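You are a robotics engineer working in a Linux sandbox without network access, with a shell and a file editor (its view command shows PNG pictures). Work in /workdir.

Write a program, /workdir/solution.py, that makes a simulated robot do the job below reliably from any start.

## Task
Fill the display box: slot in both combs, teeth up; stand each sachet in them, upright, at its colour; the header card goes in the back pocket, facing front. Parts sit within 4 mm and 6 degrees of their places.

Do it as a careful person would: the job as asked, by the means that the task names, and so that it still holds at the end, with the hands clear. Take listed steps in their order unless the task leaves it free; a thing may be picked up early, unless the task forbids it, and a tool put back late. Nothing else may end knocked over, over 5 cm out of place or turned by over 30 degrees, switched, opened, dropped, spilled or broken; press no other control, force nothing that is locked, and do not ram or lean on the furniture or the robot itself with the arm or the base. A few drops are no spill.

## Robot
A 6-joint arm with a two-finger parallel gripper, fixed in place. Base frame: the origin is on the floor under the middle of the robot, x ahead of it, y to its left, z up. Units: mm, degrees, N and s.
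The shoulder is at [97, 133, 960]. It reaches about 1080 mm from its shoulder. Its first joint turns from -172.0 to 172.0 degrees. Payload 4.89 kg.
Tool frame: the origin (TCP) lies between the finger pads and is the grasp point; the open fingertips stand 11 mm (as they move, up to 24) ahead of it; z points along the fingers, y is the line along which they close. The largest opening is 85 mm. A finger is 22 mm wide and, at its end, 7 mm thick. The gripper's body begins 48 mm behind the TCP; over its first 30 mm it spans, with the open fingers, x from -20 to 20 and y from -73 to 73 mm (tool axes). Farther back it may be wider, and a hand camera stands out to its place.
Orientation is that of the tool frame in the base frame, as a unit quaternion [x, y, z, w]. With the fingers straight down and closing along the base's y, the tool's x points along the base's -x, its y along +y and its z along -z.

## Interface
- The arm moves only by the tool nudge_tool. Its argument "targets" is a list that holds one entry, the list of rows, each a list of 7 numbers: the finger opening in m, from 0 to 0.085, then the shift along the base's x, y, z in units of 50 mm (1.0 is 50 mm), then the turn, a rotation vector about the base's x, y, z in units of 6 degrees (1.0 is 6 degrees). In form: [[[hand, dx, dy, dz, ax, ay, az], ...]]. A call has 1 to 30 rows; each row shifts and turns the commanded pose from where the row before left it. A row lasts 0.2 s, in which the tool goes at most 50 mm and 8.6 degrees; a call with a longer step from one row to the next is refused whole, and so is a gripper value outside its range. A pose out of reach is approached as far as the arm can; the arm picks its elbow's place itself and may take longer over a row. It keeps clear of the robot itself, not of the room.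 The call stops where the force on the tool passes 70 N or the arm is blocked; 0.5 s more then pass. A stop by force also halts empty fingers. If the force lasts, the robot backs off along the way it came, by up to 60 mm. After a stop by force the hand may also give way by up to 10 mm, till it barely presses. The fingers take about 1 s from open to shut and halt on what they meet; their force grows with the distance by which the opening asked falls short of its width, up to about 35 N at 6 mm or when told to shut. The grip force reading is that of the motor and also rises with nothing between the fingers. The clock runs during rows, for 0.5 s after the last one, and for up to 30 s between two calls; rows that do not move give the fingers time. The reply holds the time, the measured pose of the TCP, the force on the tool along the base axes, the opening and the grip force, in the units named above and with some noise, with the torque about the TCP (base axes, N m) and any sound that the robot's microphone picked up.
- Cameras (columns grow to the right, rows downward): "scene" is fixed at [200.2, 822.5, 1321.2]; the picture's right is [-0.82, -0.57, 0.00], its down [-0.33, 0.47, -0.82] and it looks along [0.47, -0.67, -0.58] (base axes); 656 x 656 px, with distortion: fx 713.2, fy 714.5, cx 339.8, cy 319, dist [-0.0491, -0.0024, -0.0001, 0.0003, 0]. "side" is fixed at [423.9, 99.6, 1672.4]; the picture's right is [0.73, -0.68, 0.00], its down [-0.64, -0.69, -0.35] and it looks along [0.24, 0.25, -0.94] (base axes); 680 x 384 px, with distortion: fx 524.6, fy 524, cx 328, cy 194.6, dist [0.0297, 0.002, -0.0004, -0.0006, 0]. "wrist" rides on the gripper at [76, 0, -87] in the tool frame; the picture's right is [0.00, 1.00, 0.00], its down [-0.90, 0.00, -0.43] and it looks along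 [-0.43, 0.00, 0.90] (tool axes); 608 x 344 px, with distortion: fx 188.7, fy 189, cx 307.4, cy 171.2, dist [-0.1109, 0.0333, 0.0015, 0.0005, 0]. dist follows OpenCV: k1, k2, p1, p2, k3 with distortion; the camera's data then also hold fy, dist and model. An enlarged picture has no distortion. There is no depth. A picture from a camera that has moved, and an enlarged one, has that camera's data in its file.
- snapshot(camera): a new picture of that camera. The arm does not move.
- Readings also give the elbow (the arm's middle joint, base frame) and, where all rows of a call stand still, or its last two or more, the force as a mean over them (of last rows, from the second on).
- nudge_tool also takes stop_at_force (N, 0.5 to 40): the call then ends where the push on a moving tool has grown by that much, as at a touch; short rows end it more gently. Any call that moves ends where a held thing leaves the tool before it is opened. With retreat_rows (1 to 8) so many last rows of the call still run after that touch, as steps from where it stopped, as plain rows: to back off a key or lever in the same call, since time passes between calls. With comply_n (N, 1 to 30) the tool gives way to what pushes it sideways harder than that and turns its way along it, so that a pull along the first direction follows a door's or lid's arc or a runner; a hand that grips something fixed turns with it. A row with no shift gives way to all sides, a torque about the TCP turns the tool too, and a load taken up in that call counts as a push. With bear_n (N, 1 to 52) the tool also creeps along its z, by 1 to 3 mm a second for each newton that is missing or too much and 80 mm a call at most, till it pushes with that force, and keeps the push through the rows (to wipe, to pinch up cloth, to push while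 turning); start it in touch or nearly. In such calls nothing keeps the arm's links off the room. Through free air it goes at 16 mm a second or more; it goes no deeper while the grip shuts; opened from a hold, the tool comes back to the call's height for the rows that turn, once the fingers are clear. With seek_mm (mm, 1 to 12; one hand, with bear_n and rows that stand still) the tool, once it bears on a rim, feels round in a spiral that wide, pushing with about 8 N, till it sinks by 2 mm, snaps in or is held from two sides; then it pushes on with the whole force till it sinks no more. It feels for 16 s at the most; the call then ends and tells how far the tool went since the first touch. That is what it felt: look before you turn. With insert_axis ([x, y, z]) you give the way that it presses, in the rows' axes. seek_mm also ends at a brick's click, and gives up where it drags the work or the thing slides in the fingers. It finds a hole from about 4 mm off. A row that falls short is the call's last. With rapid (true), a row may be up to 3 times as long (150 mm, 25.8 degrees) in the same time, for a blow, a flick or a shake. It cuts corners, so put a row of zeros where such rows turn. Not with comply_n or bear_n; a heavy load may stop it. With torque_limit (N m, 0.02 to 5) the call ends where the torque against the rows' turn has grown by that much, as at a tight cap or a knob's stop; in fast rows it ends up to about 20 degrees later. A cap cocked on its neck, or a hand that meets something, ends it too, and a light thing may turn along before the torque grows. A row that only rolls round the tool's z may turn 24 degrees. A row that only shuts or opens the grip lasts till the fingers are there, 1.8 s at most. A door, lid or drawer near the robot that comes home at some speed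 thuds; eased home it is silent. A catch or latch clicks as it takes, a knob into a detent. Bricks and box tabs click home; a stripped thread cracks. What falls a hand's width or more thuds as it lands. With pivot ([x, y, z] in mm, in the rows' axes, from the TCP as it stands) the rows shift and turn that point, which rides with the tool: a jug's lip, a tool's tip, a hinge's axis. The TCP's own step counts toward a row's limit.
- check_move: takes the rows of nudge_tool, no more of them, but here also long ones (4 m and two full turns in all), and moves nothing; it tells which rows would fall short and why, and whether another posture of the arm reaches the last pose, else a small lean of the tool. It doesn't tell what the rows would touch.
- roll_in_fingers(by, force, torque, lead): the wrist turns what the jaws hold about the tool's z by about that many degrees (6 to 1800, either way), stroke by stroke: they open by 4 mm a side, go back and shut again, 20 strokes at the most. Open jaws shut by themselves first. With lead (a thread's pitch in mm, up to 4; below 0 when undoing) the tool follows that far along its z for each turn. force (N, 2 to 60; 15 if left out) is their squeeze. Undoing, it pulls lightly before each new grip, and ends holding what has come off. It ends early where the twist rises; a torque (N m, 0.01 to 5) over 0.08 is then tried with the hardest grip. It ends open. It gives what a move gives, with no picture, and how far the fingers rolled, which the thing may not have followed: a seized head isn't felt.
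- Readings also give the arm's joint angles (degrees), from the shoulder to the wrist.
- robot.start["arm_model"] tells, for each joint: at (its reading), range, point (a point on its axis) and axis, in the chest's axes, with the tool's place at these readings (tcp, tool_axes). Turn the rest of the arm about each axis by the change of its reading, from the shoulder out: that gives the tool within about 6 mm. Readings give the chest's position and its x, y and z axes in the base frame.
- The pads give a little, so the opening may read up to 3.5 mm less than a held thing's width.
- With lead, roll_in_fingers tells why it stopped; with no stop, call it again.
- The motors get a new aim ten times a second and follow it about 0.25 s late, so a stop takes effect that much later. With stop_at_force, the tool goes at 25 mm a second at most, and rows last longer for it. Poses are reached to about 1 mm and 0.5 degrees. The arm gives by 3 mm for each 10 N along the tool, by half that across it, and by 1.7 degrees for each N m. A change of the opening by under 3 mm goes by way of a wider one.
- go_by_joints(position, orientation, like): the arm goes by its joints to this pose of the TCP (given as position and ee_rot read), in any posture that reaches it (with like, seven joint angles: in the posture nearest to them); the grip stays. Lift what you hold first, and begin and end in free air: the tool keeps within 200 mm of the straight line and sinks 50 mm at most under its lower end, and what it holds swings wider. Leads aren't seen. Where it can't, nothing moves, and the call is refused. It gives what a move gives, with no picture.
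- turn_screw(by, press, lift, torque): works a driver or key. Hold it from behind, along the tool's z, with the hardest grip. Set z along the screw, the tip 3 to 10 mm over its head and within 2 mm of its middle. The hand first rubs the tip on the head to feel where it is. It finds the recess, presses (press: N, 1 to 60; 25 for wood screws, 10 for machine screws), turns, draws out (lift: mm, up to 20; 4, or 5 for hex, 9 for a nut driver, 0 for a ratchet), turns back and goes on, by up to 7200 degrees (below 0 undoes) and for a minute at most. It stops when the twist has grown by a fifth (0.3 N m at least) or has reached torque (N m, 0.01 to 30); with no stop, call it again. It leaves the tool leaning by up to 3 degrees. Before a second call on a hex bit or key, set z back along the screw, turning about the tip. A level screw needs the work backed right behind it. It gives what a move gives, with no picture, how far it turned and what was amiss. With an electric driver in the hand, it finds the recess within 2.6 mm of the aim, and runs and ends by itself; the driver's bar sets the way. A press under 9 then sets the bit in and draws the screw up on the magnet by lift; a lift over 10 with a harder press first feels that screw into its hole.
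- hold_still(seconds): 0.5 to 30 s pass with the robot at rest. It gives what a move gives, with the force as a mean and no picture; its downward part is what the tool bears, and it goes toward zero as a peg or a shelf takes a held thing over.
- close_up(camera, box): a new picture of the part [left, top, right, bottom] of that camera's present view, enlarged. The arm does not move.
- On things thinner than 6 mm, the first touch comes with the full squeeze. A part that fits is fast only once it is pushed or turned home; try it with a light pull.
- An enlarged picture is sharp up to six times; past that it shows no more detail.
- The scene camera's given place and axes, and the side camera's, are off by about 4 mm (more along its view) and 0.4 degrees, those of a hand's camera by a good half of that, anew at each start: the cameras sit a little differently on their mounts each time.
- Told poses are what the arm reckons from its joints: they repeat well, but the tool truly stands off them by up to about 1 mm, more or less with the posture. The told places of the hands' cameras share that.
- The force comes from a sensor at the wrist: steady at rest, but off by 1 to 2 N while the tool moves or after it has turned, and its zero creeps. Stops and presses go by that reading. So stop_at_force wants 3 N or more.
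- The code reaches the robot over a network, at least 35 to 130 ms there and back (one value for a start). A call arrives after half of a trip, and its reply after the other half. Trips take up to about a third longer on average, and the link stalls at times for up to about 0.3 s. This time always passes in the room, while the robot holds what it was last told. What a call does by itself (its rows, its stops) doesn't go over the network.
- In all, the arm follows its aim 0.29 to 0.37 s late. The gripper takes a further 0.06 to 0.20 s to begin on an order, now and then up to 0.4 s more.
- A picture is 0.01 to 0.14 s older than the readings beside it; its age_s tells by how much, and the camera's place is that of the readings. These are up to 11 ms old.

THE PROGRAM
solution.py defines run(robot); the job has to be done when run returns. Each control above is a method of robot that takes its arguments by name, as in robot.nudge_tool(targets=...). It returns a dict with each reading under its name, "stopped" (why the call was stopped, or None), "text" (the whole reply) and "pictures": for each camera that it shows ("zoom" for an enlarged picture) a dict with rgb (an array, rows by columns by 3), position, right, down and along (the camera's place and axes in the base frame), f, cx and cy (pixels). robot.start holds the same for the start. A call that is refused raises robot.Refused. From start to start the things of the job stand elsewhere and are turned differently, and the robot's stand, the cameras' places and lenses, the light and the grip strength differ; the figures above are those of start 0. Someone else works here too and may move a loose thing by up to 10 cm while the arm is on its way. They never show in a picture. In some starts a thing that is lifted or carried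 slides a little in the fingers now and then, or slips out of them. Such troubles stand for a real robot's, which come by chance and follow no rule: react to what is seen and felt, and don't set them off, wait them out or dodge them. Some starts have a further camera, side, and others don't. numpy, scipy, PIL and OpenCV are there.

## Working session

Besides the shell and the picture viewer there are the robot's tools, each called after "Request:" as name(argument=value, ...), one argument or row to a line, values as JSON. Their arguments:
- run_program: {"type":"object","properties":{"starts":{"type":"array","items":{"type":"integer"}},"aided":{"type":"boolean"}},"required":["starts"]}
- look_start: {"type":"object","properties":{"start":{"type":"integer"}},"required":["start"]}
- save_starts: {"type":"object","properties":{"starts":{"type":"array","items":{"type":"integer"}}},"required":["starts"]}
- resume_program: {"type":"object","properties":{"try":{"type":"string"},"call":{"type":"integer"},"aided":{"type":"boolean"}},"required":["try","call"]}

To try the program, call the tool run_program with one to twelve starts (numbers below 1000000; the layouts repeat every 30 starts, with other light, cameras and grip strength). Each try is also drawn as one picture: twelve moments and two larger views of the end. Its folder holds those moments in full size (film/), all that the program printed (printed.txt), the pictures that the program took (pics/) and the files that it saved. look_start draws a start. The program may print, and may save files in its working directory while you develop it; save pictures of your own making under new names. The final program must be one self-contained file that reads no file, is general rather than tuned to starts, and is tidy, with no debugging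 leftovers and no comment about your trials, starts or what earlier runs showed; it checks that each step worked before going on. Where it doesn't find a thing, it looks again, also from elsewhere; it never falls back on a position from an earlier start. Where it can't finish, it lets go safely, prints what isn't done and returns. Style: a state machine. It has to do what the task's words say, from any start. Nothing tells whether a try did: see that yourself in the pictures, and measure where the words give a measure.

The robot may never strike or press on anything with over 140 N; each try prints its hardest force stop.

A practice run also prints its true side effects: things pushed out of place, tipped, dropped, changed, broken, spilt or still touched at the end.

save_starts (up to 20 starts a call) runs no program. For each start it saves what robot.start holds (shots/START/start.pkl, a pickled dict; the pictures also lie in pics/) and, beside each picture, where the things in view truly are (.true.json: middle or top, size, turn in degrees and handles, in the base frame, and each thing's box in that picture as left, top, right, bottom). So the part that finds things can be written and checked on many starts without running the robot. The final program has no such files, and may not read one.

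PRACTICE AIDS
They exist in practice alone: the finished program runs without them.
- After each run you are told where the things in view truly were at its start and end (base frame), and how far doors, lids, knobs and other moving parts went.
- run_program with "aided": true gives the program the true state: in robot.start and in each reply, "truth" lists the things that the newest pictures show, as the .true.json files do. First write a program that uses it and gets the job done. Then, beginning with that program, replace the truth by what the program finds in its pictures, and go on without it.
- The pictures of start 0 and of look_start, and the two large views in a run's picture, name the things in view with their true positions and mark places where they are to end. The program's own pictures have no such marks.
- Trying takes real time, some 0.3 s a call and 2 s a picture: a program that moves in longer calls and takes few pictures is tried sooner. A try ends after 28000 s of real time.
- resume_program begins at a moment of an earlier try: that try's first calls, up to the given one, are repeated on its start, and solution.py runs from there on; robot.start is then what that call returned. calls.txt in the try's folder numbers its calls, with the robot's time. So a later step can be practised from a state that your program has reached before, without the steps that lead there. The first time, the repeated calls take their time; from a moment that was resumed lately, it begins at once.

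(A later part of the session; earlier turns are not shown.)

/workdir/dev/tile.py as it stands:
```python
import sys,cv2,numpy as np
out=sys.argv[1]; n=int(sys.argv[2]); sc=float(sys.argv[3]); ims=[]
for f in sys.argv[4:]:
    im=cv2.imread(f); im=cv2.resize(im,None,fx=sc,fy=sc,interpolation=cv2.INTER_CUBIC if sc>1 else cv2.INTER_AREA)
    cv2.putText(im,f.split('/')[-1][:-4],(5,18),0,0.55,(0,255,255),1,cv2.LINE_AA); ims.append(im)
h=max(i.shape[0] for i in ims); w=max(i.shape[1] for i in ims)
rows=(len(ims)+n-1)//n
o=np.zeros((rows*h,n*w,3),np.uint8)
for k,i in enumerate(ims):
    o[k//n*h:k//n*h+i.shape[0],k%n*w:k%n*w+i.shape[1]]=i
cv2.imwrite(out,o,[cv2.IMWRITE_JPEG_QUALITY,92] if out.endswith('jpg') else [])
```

View /workdir/pics/a.jpg

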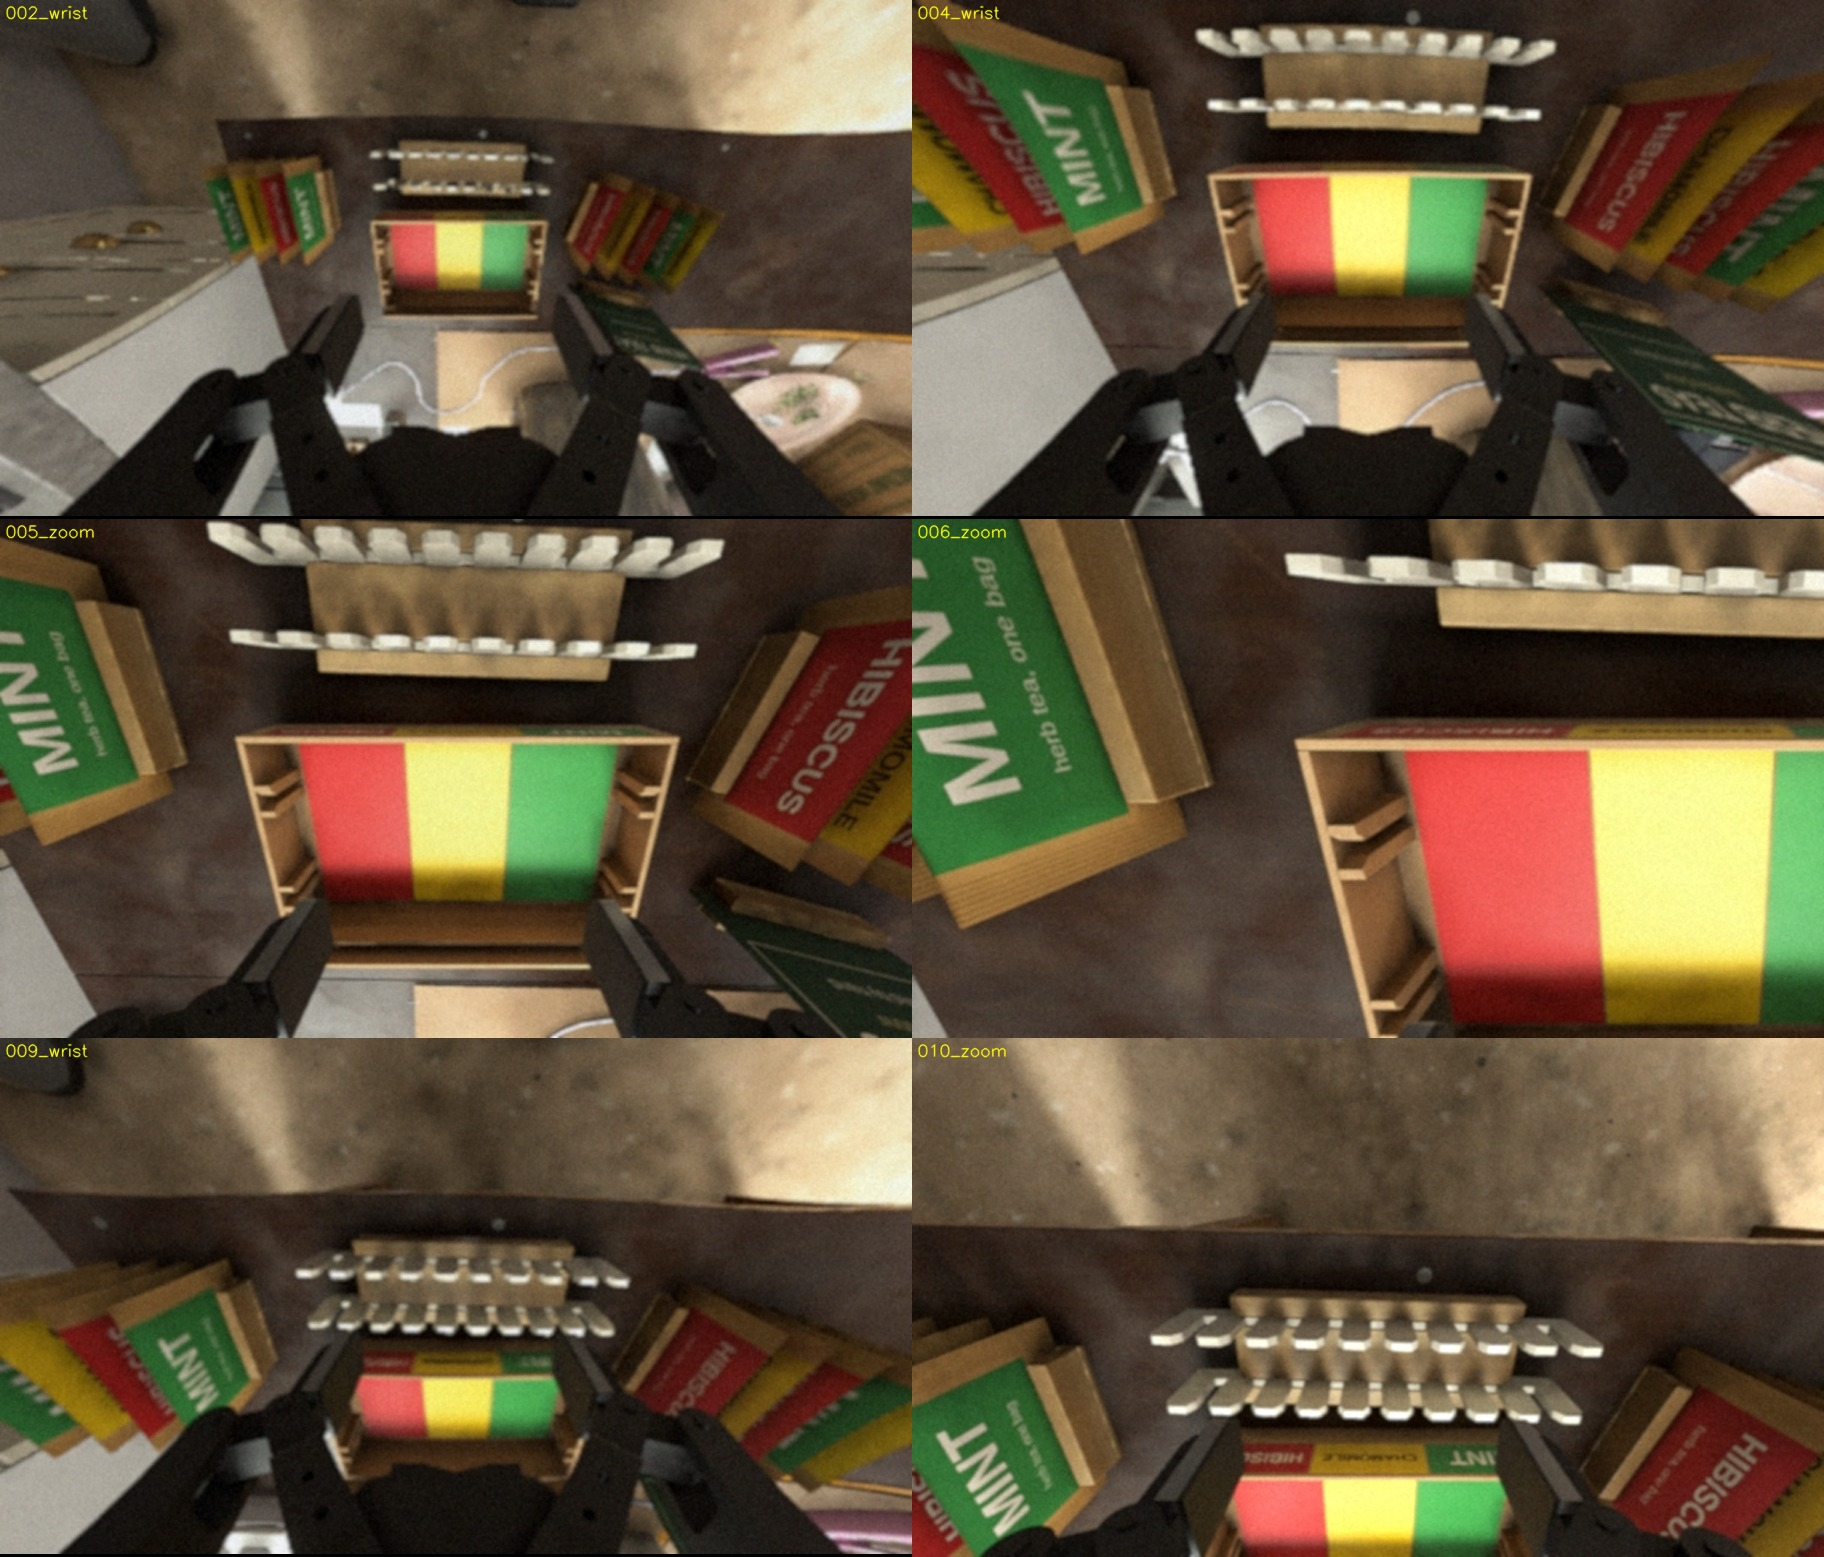

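View /workdir/pics/b.jpg

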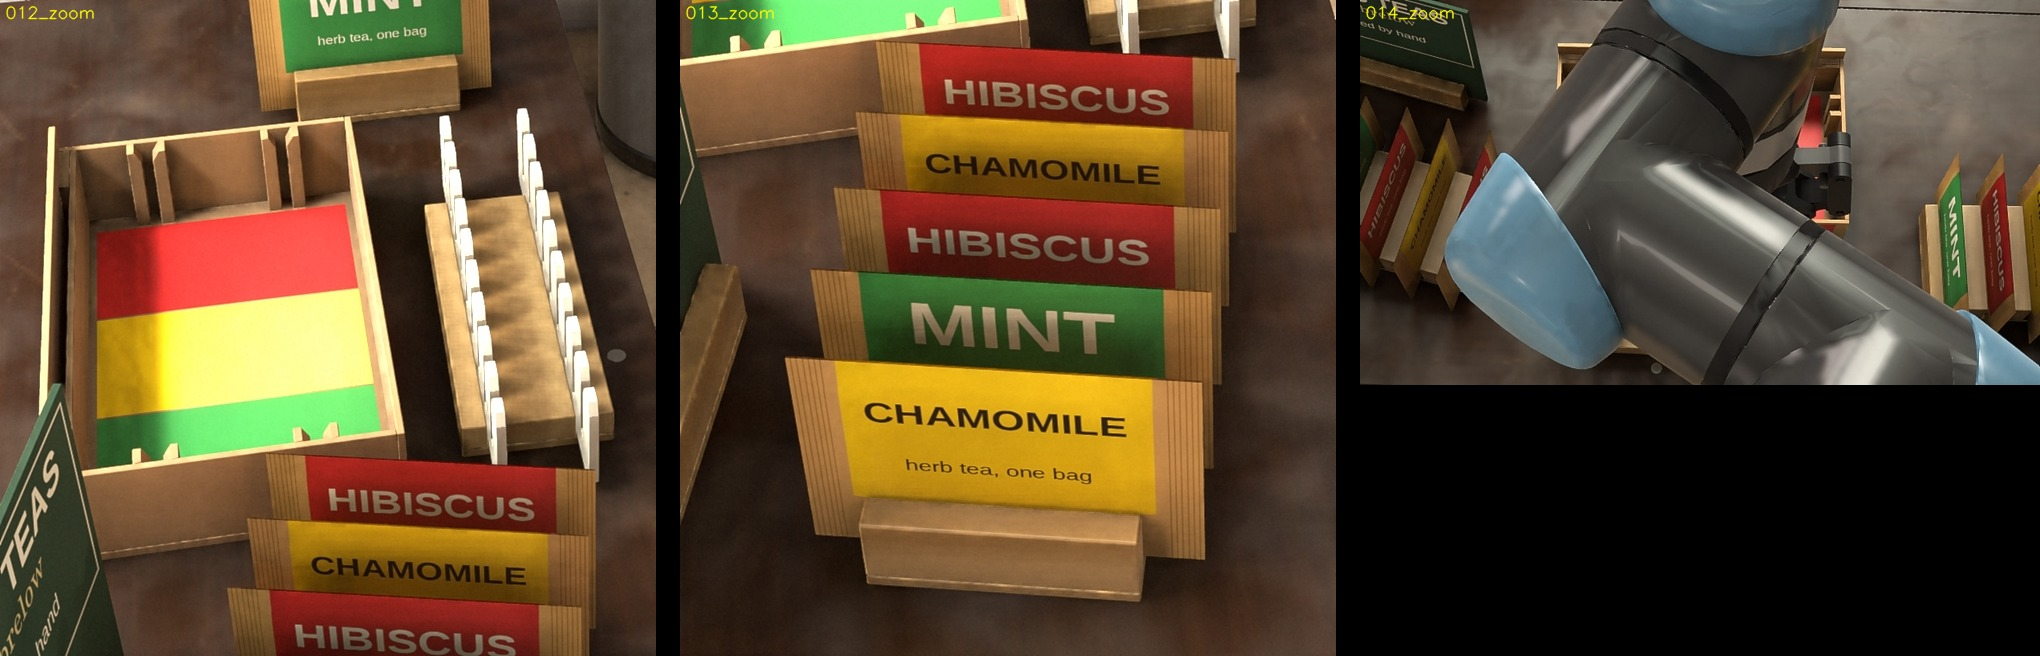

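```bash
cd /workdir; cat > dev/base.py <<'E'
import numpy as np, pickle, json, cv2
from scipy.spatial.transform import Rotation as Rot
CAMP = np.array([76.,0,-87]); CAMA = np.array([-0.4303,0,0.9027])
def down(yaw, pitch=0.0):
    return Rot.from_euler('z', yaw, degrees=True) * Rot.from_euler('y', -pitch, degrees=True) * Rot.from_quat([0,1,0,0])
def frame(c, yaw):
    R = Rot.from_euler('z', yaw, degrees=True); c = np.array([c[0], c[1], 720.])
    return lambda *p: R.apply(np.array(p, float)) + c
class Arm:
    def __init__(s, robot):
        s.r = robot; s.last = robot.start
        s.p = np.array(robot.start['position'], float); s.R = Rot.from_quat(robot.start['ee_rot']); s.g = 0.085
        s.intr = robot.start['pictures']['wrist']; s.shots = []
    def go(s, p, R=None, g=None, step=45, still=0, quiet=True, **kw):
        p = np.array(p, float); R = s.R if R is None else R; g = s.g if g is None else g
        d = p - s.p; rv = (R * s.R.inv()).as_rotvec(degrees=True)
        n = int(max(1, np.ceil(np.linalg.norm(d)/step), np.ceil(np.linalg.norm(rv)/8)))
        rows = [[g, *(d/n/50), *(rv/n/6)]]*n + [[g,0,0,0,0,0,0]]*still
        while rows:
            s.last = s.r.nudge_tool(targets=[rows[:30]], **kw); rows = rows[30:]
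        s.p, s.R, s.g = p, R, g
        L = s.last
        print('go', np.round(p,1), 'err', np.round(np.array(L['position'])-p,1), np.round((Rot.from_quat(L['ee_rot'])*R.inv()).as_rotvec(degrees=True),2), 'F', L['contact_force'], 'T', L['torque'], 'w', L['gripper_width'], L['finger_force'], L['stopped'], L['time_s'])
        return s.last
    def view(s, campos, target, via=True, yaw=None):
        d = np.array(target) - campos
        if yaw is None: yaw = np.degrees(np.arctan2(d[1], d[0]))
        h = d[0]*np.cos(np.radians(yaw)) + d[1]*np.sin(np.radians(yaw))
        pitch = np.degrees(np.arctan2(h, -d[2])) - 25.5 + 10
        R = down(yaw, pitch); p = campos - R.apply(CAMP)
        if via:
            s.go([s.p[0], s.p[1], max(s.p[2], 960)]); s.go([p[0], p[1], max(p[2], 960)], R)
        s.go(p, R, still=3)
    def zoom(s, target, mag, tag=''):
        R = Rot.from_quat(s.last['ee_rot']); p = np.array(s.last['position'])
        q = R.inv().apply(np.array(target) - p) - CAMP
        c = np.array([q[1], q @ np.array([-0.9027,0,-0.4303]), q @ CAMA])
        I = s.intr
        K = np.array([[I['f'],0,I['cx']],[0,I['fy'],I['cy']],[0,0,1]])
        uv = cv2.projectPoints(c[None], np.zeros(3), np.zeros(3), K, np.array(I['dist'], float))[0].ravel()
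        w, h = 304/mag, 172/mag
        r = s.r.close_up(camera='wrist', box=[int(round(v)) for v in (max(0,uv[0]-w), max(0,uv[1]-h), min(608,uv[0]+w), min(344,uv[1]+h))])
        print(tag, len(s.shots), r['text'])
        s.shots.append(dict(tag=tag, pic=r['pictures']['zoom'], p=p, q=R.as_quat()))
        return r
E
cat > dev/explore2.py <<'E'
def run(robot):
    a = Arm(robot)
    B = frame([722,360], -44); C = frame([620,260], -46); S = frame([792,175], 46); H = frame([599,570], -60)
    try:
        a.view(B(0,0,260), B(0,0,30), yaw=46); a.zoom(B(0,0,50), 1.3, 'box top')
        a.view(B(-98,-32,200), B(-98,-32,30), yaw=46); a.zoom(B(-98,-32,54), 4, 'rib LF top')
        a.view(B(-98,28,200), B(-98,28,30), via=False, yaw=46); a.zoom(B(-98,28,54), 4, 'rib LB top')
        a.view(B(-98,60,200), B(-98,60,30), via=False, yaw=46); a.zoom(B(-98,60,54), 4, 'pocket L top')
        a.view(B(0,60,200), B(0,60,30), via=False, yaw=46); a.zoom(B(0,60,54), 1.3, 'pocket top'); a.zoom(B(0,60,54), 4, 'pocket top')
        a.view(B(98,-32,200), B(98,-32,30), via=False, yaw=46); a.zoom(B(98,-32,54), 4, 'rib RF top')
        a.view(B(-10,-32,150), B(104,-32,30), yaw=-44); a.zoom(B(104,-32,35), 3, 'rib side'); a.zoom(B(104,0,35), 1.5, 'rib side')
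        a.view(B(260,62,230), B(107,62,40), yaw=136); a.zoom(B(107,62,50), 6, 'pocket end')
        a.view(C(0,-220,80), C(0,0,25)); a.zoom(C(0,0,25), 2.4, 'comb front'); a.zoom(C(-75,0,25), 6, 'comb front L'); a.zoom(C(0,0,25), 6, 'comb front M')
        a.view(C(0,18,190), C(0,18,25), yaw=44); a.zoom(C(0,18,45), 1.8, 'comb top'); a.zoom(C(0,18,45), 4, 'comb top')
        a.view(S(-250,0,90), S(0,0,45)); a.zoom(S(-57,-10,45), 3, 'sachet edge');a.zoom(S(-57,0,65), 6, 'sachet edge');a.zoom(S(-57,0,20), 6, 'sachet edge')
        a.view(S(0,0,230), S(0,0,45), yaw=136); a.zoom(S(0,0,84), 3, 'sachet top')
        a.view(H(0,0,290), H(0,0,45), yaw=30); a.zoom(H(0,0,139), 2, 'card top')
        a.view(H(0,-180,270), H(0,0,70)); a.zoom(H(0,0,80), 2, 'card front')
    finally:
        pickle.dump(a.shots, open('geo.pkl','wb'))
E
cat dev/base.py dev/explore2.py > solution.py
```

```text
(no output)
```

Request:
run_program(
  starts=[0],
)

```text
start 0: the program ran to its end; ended at 74 s after 55 calls; force stops 0; side effects: none; picture: runs/005_start0/film.png
truly, at the start (base frame, mm): display box middle [722.0, 360.0, 748.0], turned -44.0 degrees; card comb middle [620.0, 260.0, 745.0], turned -46.0 degrees; card comb middle [646.0, 286.0, 745.0], turned -46.0 degrees; mint sachet middle [792.0, 175.0, 764.0], turned 46.0 degrees; mint sachet middle [507.0, 503.0, 764.0], turned 31.0 degrees; mint sachet middle [859.0, 110.0, 764.0], turned 46.0 degrees; chamomile sachet middle [539.0, 449.0, 764.0], turned 31.0 degrees; chamomile sachet middle [837.0, 132.0, 764.0], turned 46.0 degrees; chamomile sachet middle [491.0, 529.0, 764.0], turned 31.0 degrees; hibiscus sachet middle [815.0, 153.0, 764.0], turned 46.0 degrees; hibiscus sachet middle [523.0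, 476.0, 764.0], turned 31.0 degrees; hibiscus sachet middle [555.0, 423.0, 764.0], turned 31.0 degrees; header card middle [599.0, 570.0, 791.0], turned -60.0 degrees; comb rack middle [633.0, 273.0, 728.0], turned 44.0 degrees
truly, at the end (base frame, mm): display box middle [722.0, 360.0, 748.0], turned -44.0 degrees; card comb middle [620.0, 260.0, 745.0], turned -46.0 degrees; card comb middle [646.0, 286.0, 745.0], turned -46.0 degrees; mint sachet middle [792.0, 175.0, 764.0], turned 46.0 degrees; mint sachet middle [507.0, 503.0, 764.0], turned 31.0 degrees; mint sachet middle [859.0, 110.0, 764.0], turned 46.0 degrees; chamomile sachet middle [539.0, 449.0, 764.0], turned 31.0 degrees; chamomile sachet middle [837.0, 132.0, 764.0], turned 46.0 degrees; chamomile sachet middle [491.0, 529.0, 764.0], turned 31.0 degrees; hibiscus sachet middle [815.0, 153.0, 764.0], turned 46.0 degrees; hibiscus sachet middle [523.0, 476.0, 764.0], turned 31.0 degrees; hibiscus sachet middle [555.0, 423.0, 764.0], turned 31.0 degrees; header card middle [669.0, 621.0, 731.0], turned -57.0 degrees; sachet rack middle [523.0, 476.0, 734.0], turned -59.0 degrees; card rack middle [620.0, 588.0, 733.0], turned -149.0 degrees; comb rack middle [633.0, 273.0, 728.0], turned 44.0 degrees
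 has an f, cx and cy of its own
comb front M 12 5.90 times; it has an f, cx and cy of its own
go [543.1 185.8 960. ] err [-16.9   5.1  -0.7] [ 2.85  2.39 -6.39] F [2.1, 0.6, 0.2] T [-0.08, 0.05, 0.11] w 85.3 0.1 None 42.9
go [668.9 307.2 960. ] err [-16.6   5.   -0.7] [-3.67 -3.75 -5.46] F [0.5, 3.4, 0.9] T [-0.47, 0.03, 0.04] w 85.3 0.0 None 45.6
go [668.9 307.2 805.9] err [-16.8   4.3  -0.5] [-3.52 -3.82 -5.47] F [0.8, 3.7, 1.9] T [-0.47, 0.05, 0.06] w 85.3 0.0 None 47.8
comb top 13 1.63 times; it has an f, cx and cy of its own
comb top 14 3.87 times; it has an f, cx and cy of its own
go [668.9 307.2 960. ] err [-16.7   4.2   0.2] [-3.48 -3.92 -5.47] F [0.6, 3.9, 1.4] T [-0.51, 0.05, 0.07] w 85.3 0.1 None 49.5
go [695.7  75.3 960. ] err [-16.6   3.7  -0.2] [ 3.09  3.   -6.08] F [2.4, 0.6, -0.3] T [-0.02, -0.01, 0.16] w 85.3 0.2 None 52.4
go [695.7  75.3 840.7] err [-16.8   5.1  -0.5] [ 3.21  2.95 -6.04] F [2.0, 0.3, 0.6] T [-0.08, 0.05, 0.15] w 85.3 0.1 None 54.4
sachet edge 15 2.82 times; it has an f, cx and cy of its own
sachet edge 16 5.91 times; it has an f, cx and cy of its own
sachet edge 17 5.71 times; it has an f, cx and cy of its own
go [695.7  75.3 960. ] err [-16.    4.6  -0.5] [ 3.27  2.97 -6.14] F [2.0, 0.6, -0.5] T [-0.01, -0.06, 0.1] w 85.3 0.1 None 56.1
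go [756.  209.7 960. ] err [-16.6   5.1   0. ] [ 3.79 -3.59 -5.1 ] F [2.5, 9.2, 3.3] T [-1.24, 0.34, -0.39] w 85.3 0.1 None 59.9
go [756.  209.7 845.9] err [-17.1   4.6  -0.4] [ 3.9  -3.63 -5.09] F [2.5, 9.0, 4.2] T [-1.22, 0.38, -0.37] w 85.3 0.1 None 61.8
sachet top 18 2.80 times; it has an f, cx and cy of its own
go [756.  209.7 960. ] err [-16.6   5.1  -0.6] [ 3.9  -3.63 -5.09] F [2.8, 9.3, 3.4] T [-1.26, 0.4, -0.39] w 85.3 0.0 None 63.3
go [642.3 595.  960. ] err [-12.4 -10.3  -0.8] [-4.11 -3.19 -1.14] F [0.0, 2.8, 1.3] T [-0.37, -0.04, 0.07] w 85.3 0.1 None 66.8
go [642.3 595.  905.9] err [-13.1 -11.2  -0.4] [-4.15 -3.09 -1.26] F [0.4, 3.0, 1.6] T [-0.39, 0.02, 0.07] w 85.3 0.1 None 68.6
card top 19 1.83 times; it has an f, cx and cy of its own
go [642.3 595.  960. ] err [-12.9 -10.6  -0.8] [-4.08 -3.3  -1.14] F [0.2, 3.3, 1.3] T [-0.43, -0.02, 0.07] w 85.3 0.0 None 69.9
go [535.6 533.4 960. ] err [-12.8 -12.   -0.5] [-2.39 -2.07 -4.2 ] F [1.7, 1.3, 0.1] T [-0.17, 0.16, -0.04] w 85.3 0.0 None 72.0
go [535.6 533.4 946. ] err [-13.2 -11.   -0.6] [-2.5  -2.1  -4.22] F [1.6, 1.8, 0.1] T [-0.24, 0.14, -0.06] w 85.3 0.1 None 73.5
card front 20 1.83 times; it has an f, cx and cy of its own
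```

```bash
cd /workdir; cat runs/005_start0/printed.txt | cut -c1-170 | head -48; cd runs/005_start0/pics; ls *zoom.png; python3 ../../../dev/tile.py /workdir/pics/a.jpg 3 1.1 $(ls *zoom.png | head -12); python3 ../../../dev/tile.py /workdir/pics/b.jpg 3 1.1 $(ls *zoom.png | tail -n +13)
```

```text
go [ 5.6050e+02 -1.0000e-01  1.0704e+03] err [0. 0. 0.] [0. 0. 0.] F [0.0, -0.1, -0.1] T [0.01, 0.01, 0.0] w 85.3 0.0 None 1.0
go [756.7 396.  960. ] err [-0.7  0.8  0.1] [-0.22 -0.11  0.13] F [0.5, 4.5, 2.5] T [-0.58, -0.03, 0.11] w 85.3 0.1 None 4.1
go [756.7 396.  875.9] err [-0.6  0.3  0.3] [-0.16  0.04  0.11] F [0.3, 4.2, 2.9] T [-0.53, -0.06, 0.1] w 85.3 0.1 None 5.8
box top 0 1.18 times; it has an f, cx and cy of its own
go [756.7 396.  960. ] err [-1.   0.3  0.2] [-0.12 -0.07  0.11] F [0.4, 4.5, 2.1] T [-0.61, -0.02, 0.1] w 85.3 0.0 None 7.1
go [664. 441. 960.] err [0.  0.2 0.4] [-0.22 -0.11  0.13] F [0.4, 4.2, 2.1] T [-0.56, -0.03, 0.09] w 85.3 0.0 None 8.4
go [664.  441.  815.9] err [-0.2 -0.2  0.8] [-0.16  0.04  0.11] F [0.4, 4.5, 2.4] T [-0.58, -0.03, 0.1] w 85.3 0.1 None 10.6
rib LF top 1 3.86 times; it has an f, cx and cy of its own
go [705.7 484.2 815.9] err [-0.9  0.   0.3] [-0.16  0.04  0.11] F [0.4, 4.2, 2.6] T [-0.57, -0.06, 0.1] w 85.3 0.1 None 12.5
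rib LB top 2 3.86 times; it has an f, cx and cy of its own
go [727.9 507.2 815.9] err [-0.7 -0.3  0.5] [-0.16  0.04  0.11] F [0.3, 4.2, 2.4] T [-0.56, -0.07, 0.09] w 85.3 0.0 None 14.1
pocket L top 3 3.86 times; it has an f, cx and cy of its own
go [798.4 439.1 815.9] err [-10.2   6.8   0.2] [ 0.07 -0.23  0.11] F [0.2, 4.7, 2.6] T [-0.63, -0.06, 0.12] w 85.3 0.0 None 15.6
pocket top 4 1.18 times; it has an f, cx and cy of its own
pocket top 5 3.85 times; it has an f, cx and cy of its own
go [805.  304.9 815.9] err [-10.1   6.4   0.1] [ 0.07 -0.23  0.11] F [0.4, 4.7, 2.4] T [-0.61, -0.04, 0.13] w 85.3 0.1 None 17.9
rib RF top 6 3.85 times; it has an f, cx and cy of its own
go [805.  304.9 960. ] err [-9.7  6.7 -0.4] [-0.03 -0.27  0.12] F [0.2, 4.4, 2.1] T [-0.58, -0.03, 0.09] w 85.3 0.2 None 19.5
go [770.2 268.9 960. ] err [-10.3   6.5   0.1] [-0.34 -0.05  0.08] F [0.8, -2.8, -4.1] T [0.19, -0.05, 0.12] w 85.3 0.1 None 22.9
go [770.2 268.9 828.9] err [-10.4   5.8   0.3] [-0.14 -0.01 -0.11] F [0.2, -3.1, -3.5] T [0.26, -0.12, 0.15] w 85.3 0.1 None 24.9
rib side 7 2.86 times; it has an f, cx and cy of its own
rib side 8 1.37 times; it has an f, cx and cy of its own
go [770.2 268.9 960. ] err [-10.3   6.   -0.2] [-0.14 -0.01 -0.11] F [0.7, -3.5, -3.7] T [0.31, -0.06, 0.12] w 85.3 0.2 None 26.4
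go [877.1 296.4 960. ] err [-16.7   5.1  -0.6] [ 0.67 -0.32 -7.34] F [1.7, 7.2, 5.8] T [-1.29, -0.14, 0.32] w 85.3 0.1 None 32.0
go [877.1 296.4 900.2] err [-17.1   5.   -0.5] [ 0.61 -0.17 -7.3 ] F [1.5, 7.3, 5.3] T [-1.29, -0.15, 0.31] w 85.3 0.1 None 33.8
pocket end 9 5.80 times; it has an f, cx and cy of its own
go [877.1 296.4 960. ] err [-16.6   4.9  -0.6] [ 0.67 -0.32 -7.34] F [1.9, 7.5, 5.0] T [-1.28, -0.07, 0.33] w 85.3 0.0 None 35.1
go [543.1 185.8 960. ] err [-17.2   5.2   0.2] [ 2.9   2.41 -6.48] F [2.0, 0.9, 0.2] T [-0.09, 0.04, 0.08] w 85.3 0.0 None 38.8
go [543.1 185.8 823.2] err [-17.2   5.4  -0.5] [ 2.81  2.38 -6.53] F [2.2, 0.4, 0.4] T [-0.08, 0.07, 0.14] w 85.3 0.0 None 41.0
comb front 10 2.23 times; it has an f, cx and cy of its own
comb front L 11 5.74 times; it has an f, cx and cy of its own
comb front M 12 5.90 times; it has an f, cx and cy of its own
go [543.1 185.8 960. ] err [-16.9   5.1  -0.7] [ 2.85  2.39 -6.39] F [2.1, 0.6, 0.2] T [-0.08, 0.05, 0.11] w 85.3 0.1 None 42.9
go [668.9 307.2 960. ] err [-16.6   5.   -0.7] [-3.67 -3.75 -5.46] F [0.5, 3.4, 0.9] T [-0.47, 0.03, 0.04] w 85.3 0.0 None 45.6
go [668.9 307.2 805.9] err [-16.8   4.3  -0.5] [-3.52 -3.82 -5.47] F [0.8, 3.7, 1.9] T [-0.47, 0.05, 0.06] w 85.3 0.0 None 47.8
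comb top 13 1.63 times; it has an f, cx and cy of its own
comb top 14 3.87 times; it has an f, cx and cy of its own
go [668.9 307.2 960. ] err [-16.7   4.2   0.2] [-3.48 -3.92 -5.47] F [0.6, 3.9, 1.4] T [-0.51, 0.05, 0.07] w 85.3 0.1 None 49.5
go [695.7  75.3 960. ] err [-16.6   3.7  -0.2] [ 3.09  3.   -6.08] F [2.4, 0.6, -0.3] T [-0.02, -0.01, 0.16] w 85.3 0.2 None 52.4
go [695.7  75.3 840.7] err [-16.8   5.1  -0.5] [ 3.21  2.95 -6.04] F [2.0, 0.3, 0.6] T [-0.08, 0.05, 0.15] w 85.3 0.1 None 54.4
sachet edge 15 2.82 times; it has an f, cx and cy of its own
sachet edge 16 5.91 times; it has an f, cx and cy of its own
sachet edge 17 5.71 times; it has an f, cx and cy of its own
go [695.7  75.3 960. ] err [-16.    4.6  -0.5] [ 3.27  2.97 -6.14] F [2.0, 0.6, -0.5] T [-0.01, -0.06, 0.1] w 85.3 0.1 None 56.1
go [756.  209.7 960. ] err [-16.6   5.1   0. ] [ 3.79 -3.59 -5.1 ] F [2.5, 9.2, 3.3] T [-1.24, 0.34, -0.39] w 85.3 0.1 None 59.9
go [756.  209.7 845.9] err [-17.1   4.6  -0.4] [ 3.9  -3.63 -5.09] F [2.5, 9.0, 4.2] T [-1.22, 0.38, -0.37] w 85.3 0.1 None 61.8
sachet top 18 2.80 times; it has an f, cx and cy of its own
go [756.  209.7 960. ] err [-16.6   5.1  -0.6] [ 3.9  -3.63 -5.09] F [2.8, 9.3, 3.4] T [-1.26, 0.4, -0.39] w 85.3 0.0 None 63.3
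005_zoom.png
009_zoom.png
012_zoom.png
014_zoom.png
016_zoom.png
017_zoom.png
020_zoom.png
025_zoom.png
026_zoom.png
031_zoom.png
036_zoom.png
037_zoom.png
038_zoom.png
043_zoom.png
044_zoom.png
049_zoom.png
050_zoom.png
051_zoom.png
056_zoom.png
061_zoom.png
066_zoom.png
```

View /workdir/pics/a.jpg

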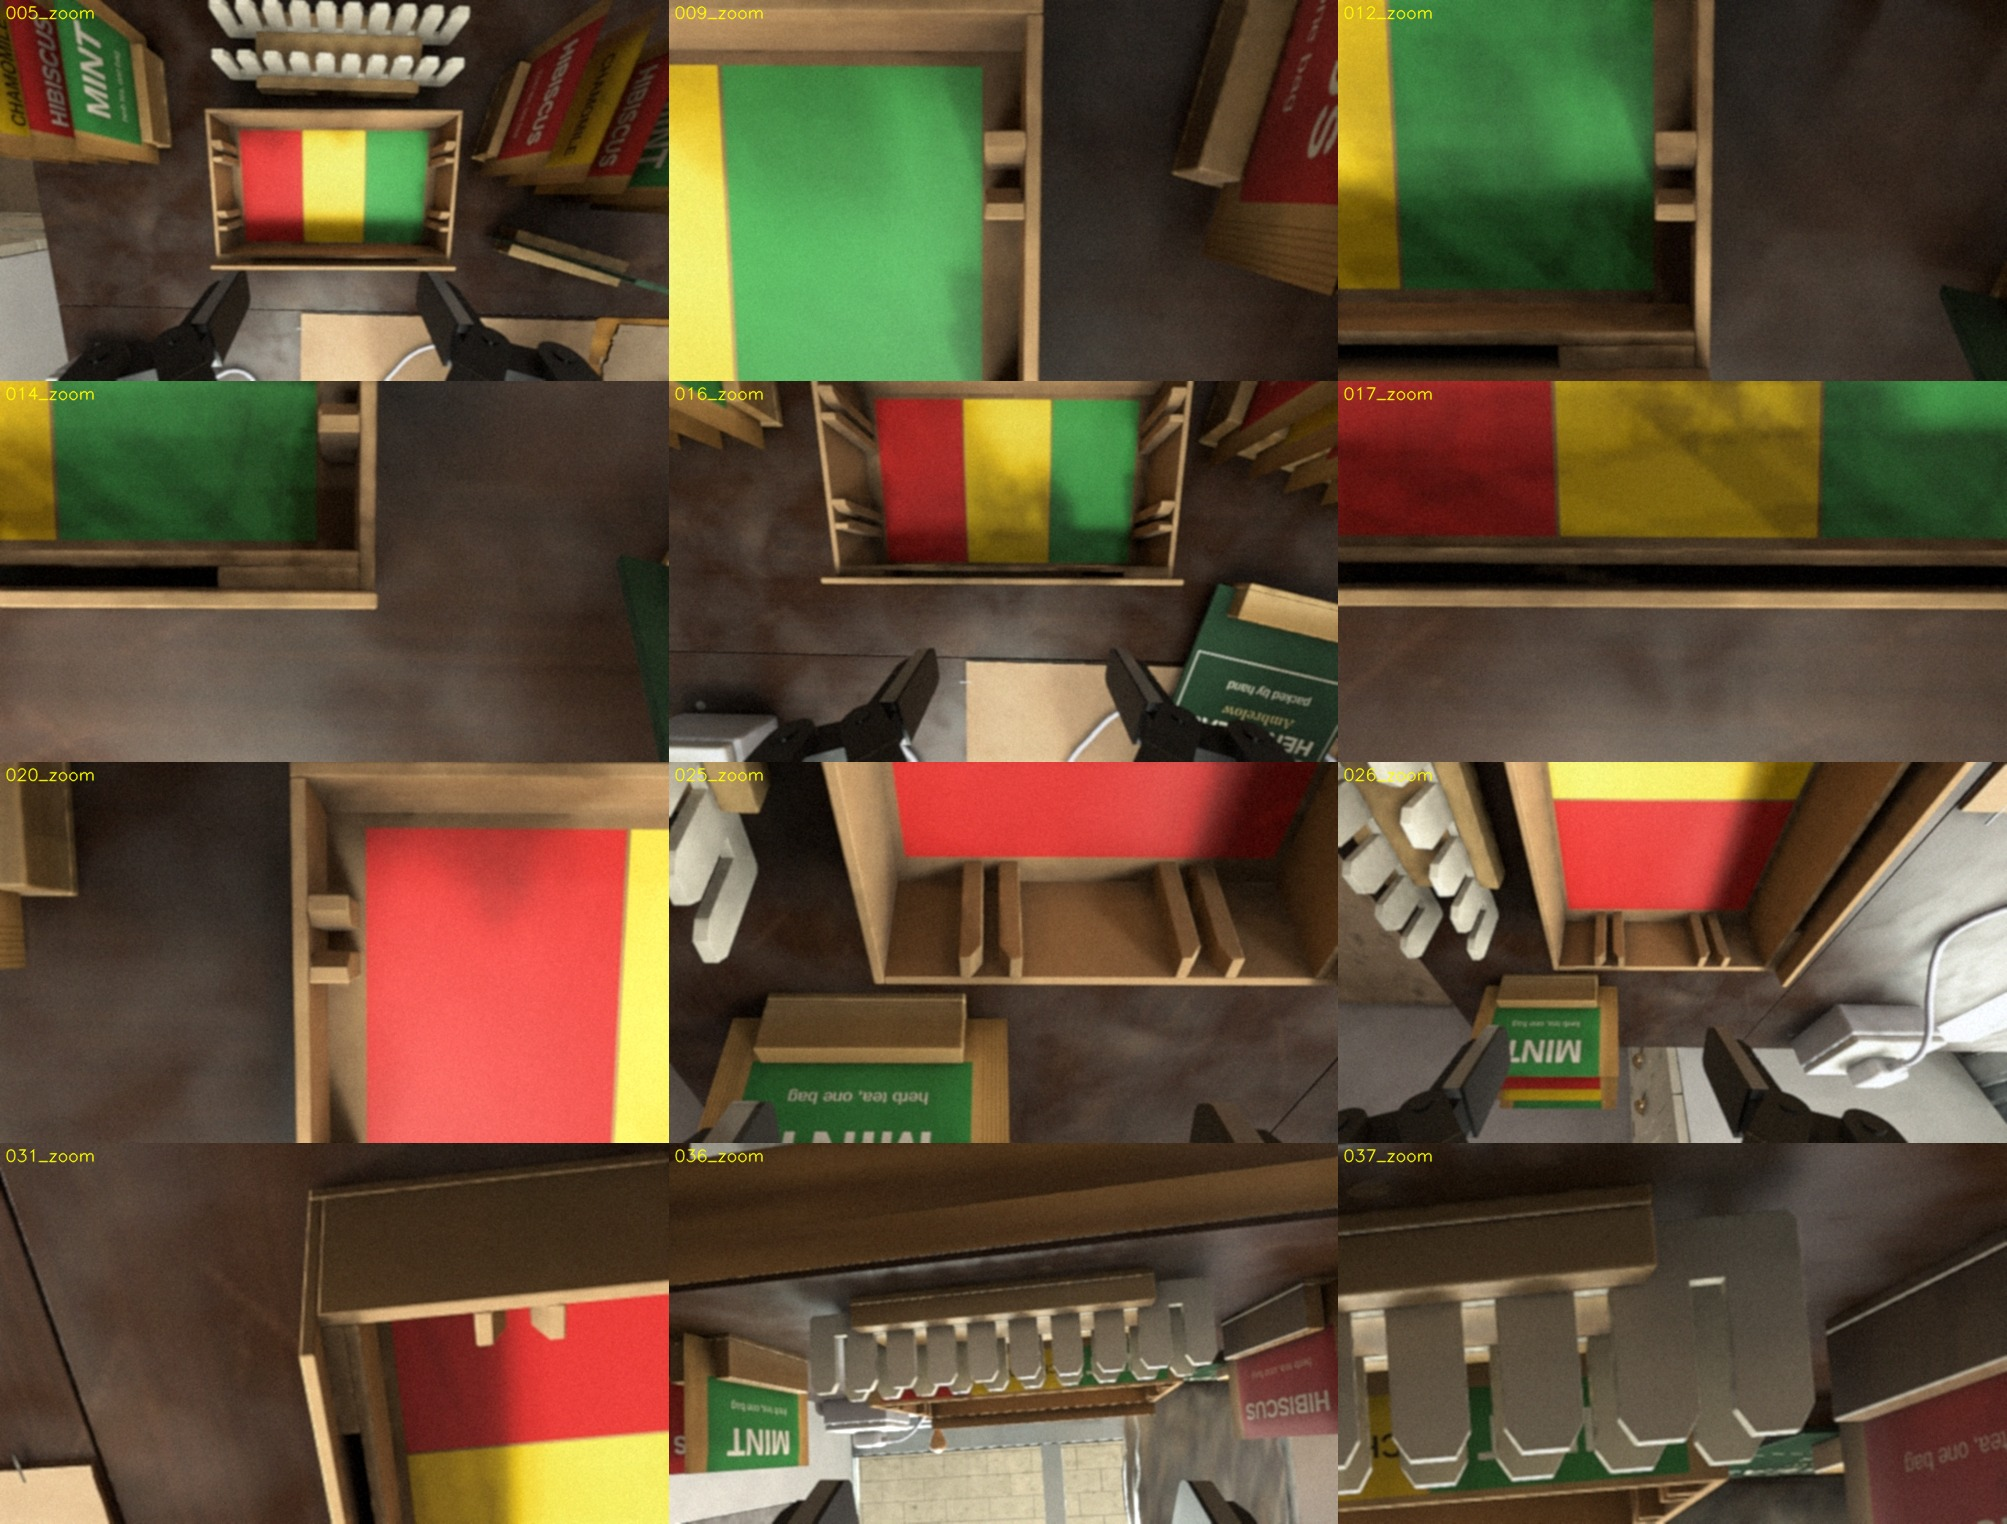

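View /workdir/pics/b.jpg

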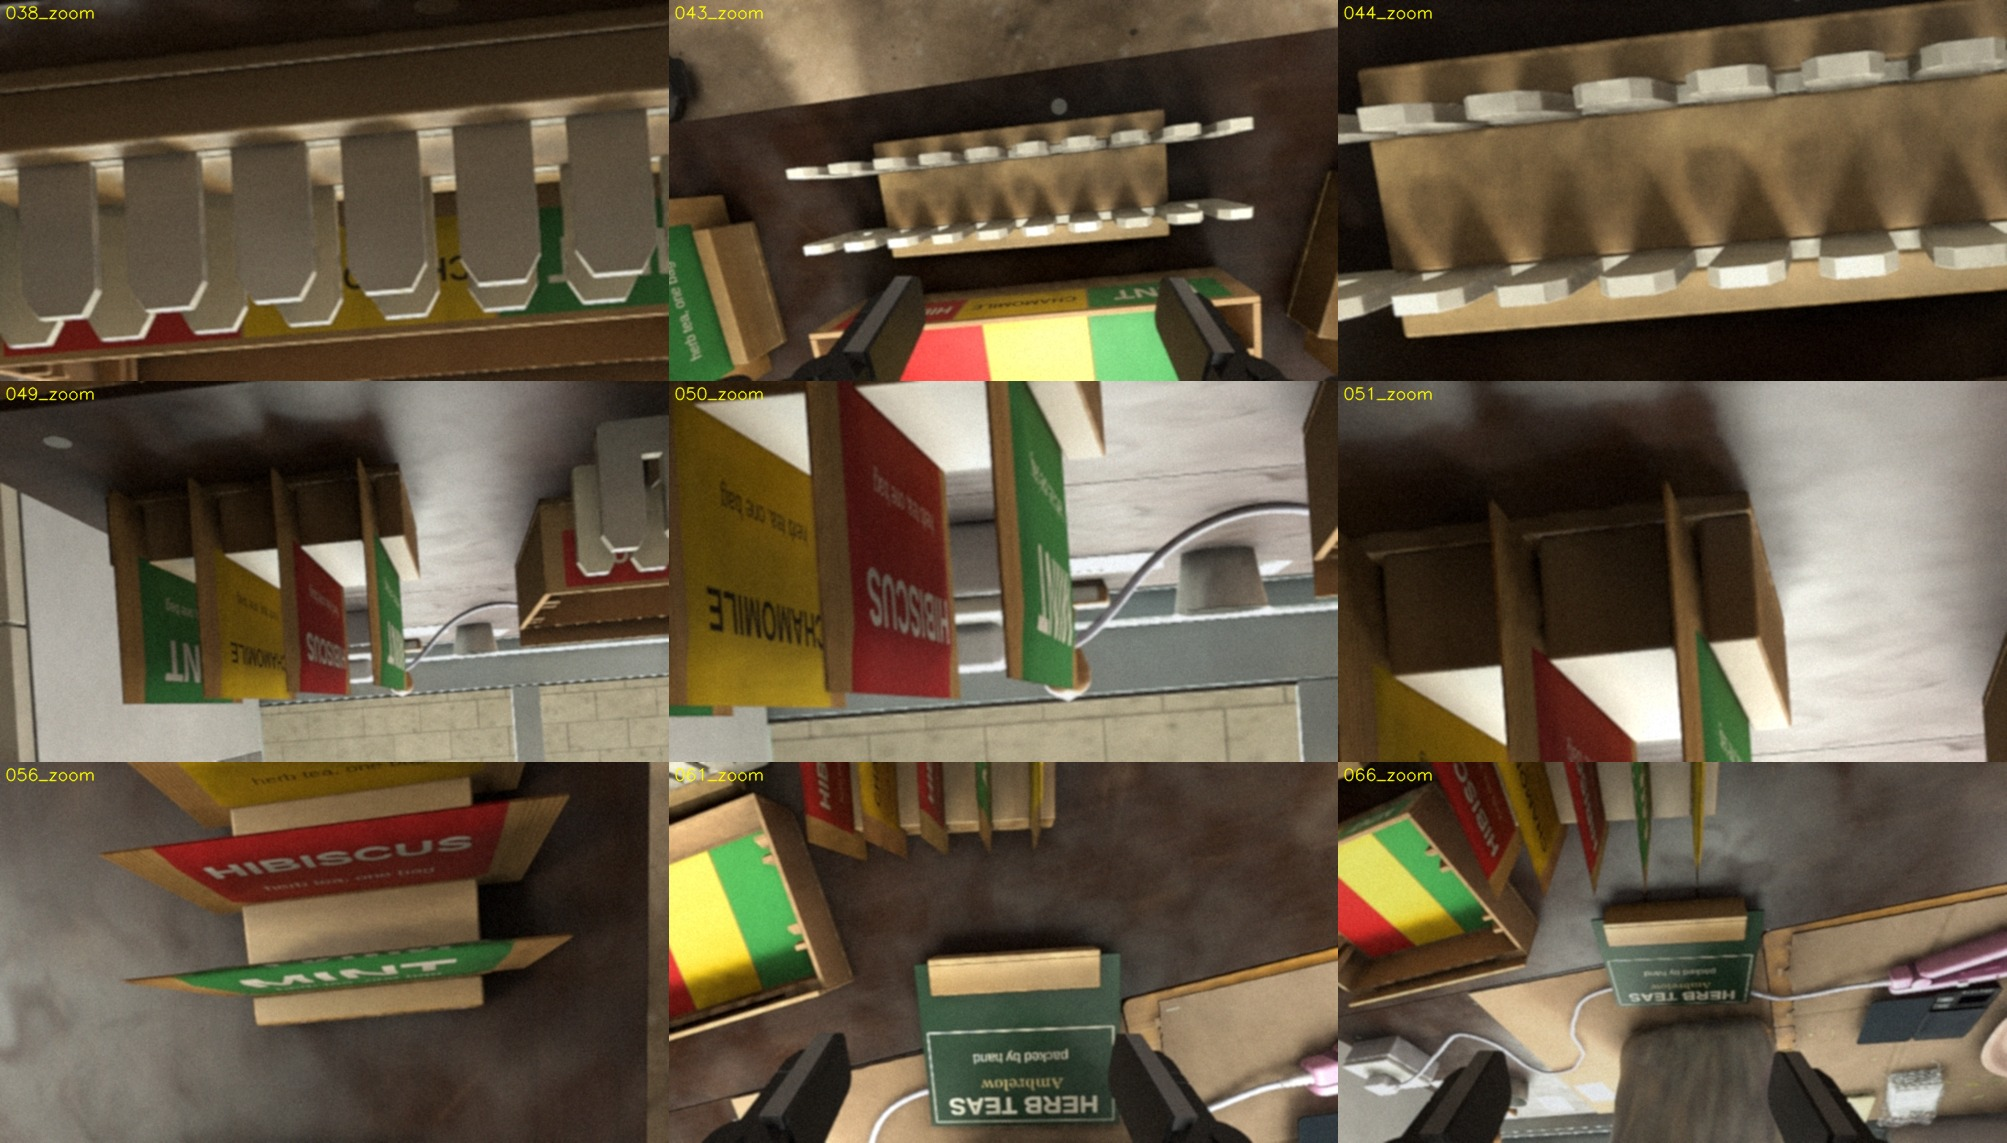

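```bash
cd /workdir; cat > dev/geo.py <<'E'
import numpy as np, cv2, pickle
from scipy.spatial.transform import Rotation as Rot
def proj(pic, P):
    d = P - pic['position']; z = d @ pic['along']
    return np.stack([pic['cx'] + pic['f']*(d@pic['right'])/z, pic['cy'] + pic['f']*(d@pic['down'])/z], -1)
def rect(pic, c, yaw, axes, fixed, r0, r1, s, step=5, gamma=0.7):
    R = Rot.from_euler('z', yaw, degrees=True).as_matrix(); c = np.array([c[0], c[1], 720.])
    u = np.arange(r0[0], r0[1], 1/s); v = np.arange(r1[1], r1[0], -1/s)
    U, V = np.meshgrid(u, v); P = np.full(U.shape+(3,), float(fixed)); P[..., axes[0]] = U; P[..., axes[1]] = V
    uv = proj(pic, P @ R.T + c).astype(np.float32)
    im = cv2.remap(pic['rgb'], uv[...,0], uv[...,1], cv2.INTER_CUBIC)[..., ::-1]
    im = (255*(im/255.)**gamma).astype(np.uint8).copy()
    for x in np.arange(np.ceil(r0[0]), r0[1]):
        X = int(round((x-r0[0])*s)); big = x % step == 0
        cv2.line(im, (X,0), (X,14 if big else 6), (255,255,0), 1)
        if big:
            cv2.putText(im, '%d'%x, (X-10,28), 0, 0.4, (255,255,0), 1)
            for y in np.arange(np.ceil(r1[0]/step)*step, r1[1], step): cv2.circle(im, (X,int(round((r1[1]-y)*s))), 1, (255,255,0), -1)
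    for y in np.arange(np.ceil(r1[0]), r1[1]):
        Y = int(round((r1[1]-y)*s)); big = y % step == 0
        cv2.line(im, (0,Y), (14 if big else 6,Y), (255,255,0), 1)
        if big: cv2.putText(im, '%d'%y, (16,Y+4), 0, 0.4, (255,255,0), 1)
    return im
def tri(pics, uvs):
    A = np.zeros((3,3)); b = np.zeros(3)
    for p, (u,v) in zip(pics, uvs):
        d = p['along'] + p['right']*(u-p['cx'])/p['f'] + p['down']*(v-p['cy'])/p['f']; d = d/np.linalg.norm(d)
        M = np.eye(3) - np.outer(d,d); A += M; b += M @ p['position']
    return np.linalg.solve(A,b)
def tile(ims, n):
    h=max(i.shape[0] for i in ims)+4; w=max(i.shape[1] for i in ims)+4
    o=np.zeros(((len(ims)+n-1)//n*h,n*w,3),np.uint8)
    for k,i in enumerate(ims): o[k//n*h:k//n*h+i.shape[0],k%n*w:k%n*w+i.shape[1]]=i
    return o
E
cat > dev/m1.py <<'E'
from geo import *
S = pickle.load(open('/workdir/runs/005_start0/geo.pkl','rb')); P=[s['pic'] for s in S]
B=([722,360],-44); C=([620,260],-46)
ims=[rect(P[1],*B,(0,1),45,(-115,-75),(-72,-17),12), rect(P[2],*B,(0,1),45,(-115,-75),(15,70),12), rect(P[3],*B,(0,1),45,(-112,-68),(20,75),12)]
a=tile(ims,3)
ims=[rect(P[7],*B,(1,2),96,(-72,72),(-2,60),11)]
b=tile(ims,1)
cv2.imwrite('/workdir/pics/a.jpg',tile([a,b],1))
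ims=[rect(P[11],*C,(0,2),-2,(-112,-20),(-3,52),14), rect(P[12],*C,(0,2),-2,(-46,46),(-3,52),14)]
cv2.imwrite('/workdir/pics/b.jpg',tile(ims,1))
E
cd dev; python3 m1.py
```

```text
(no output)
```

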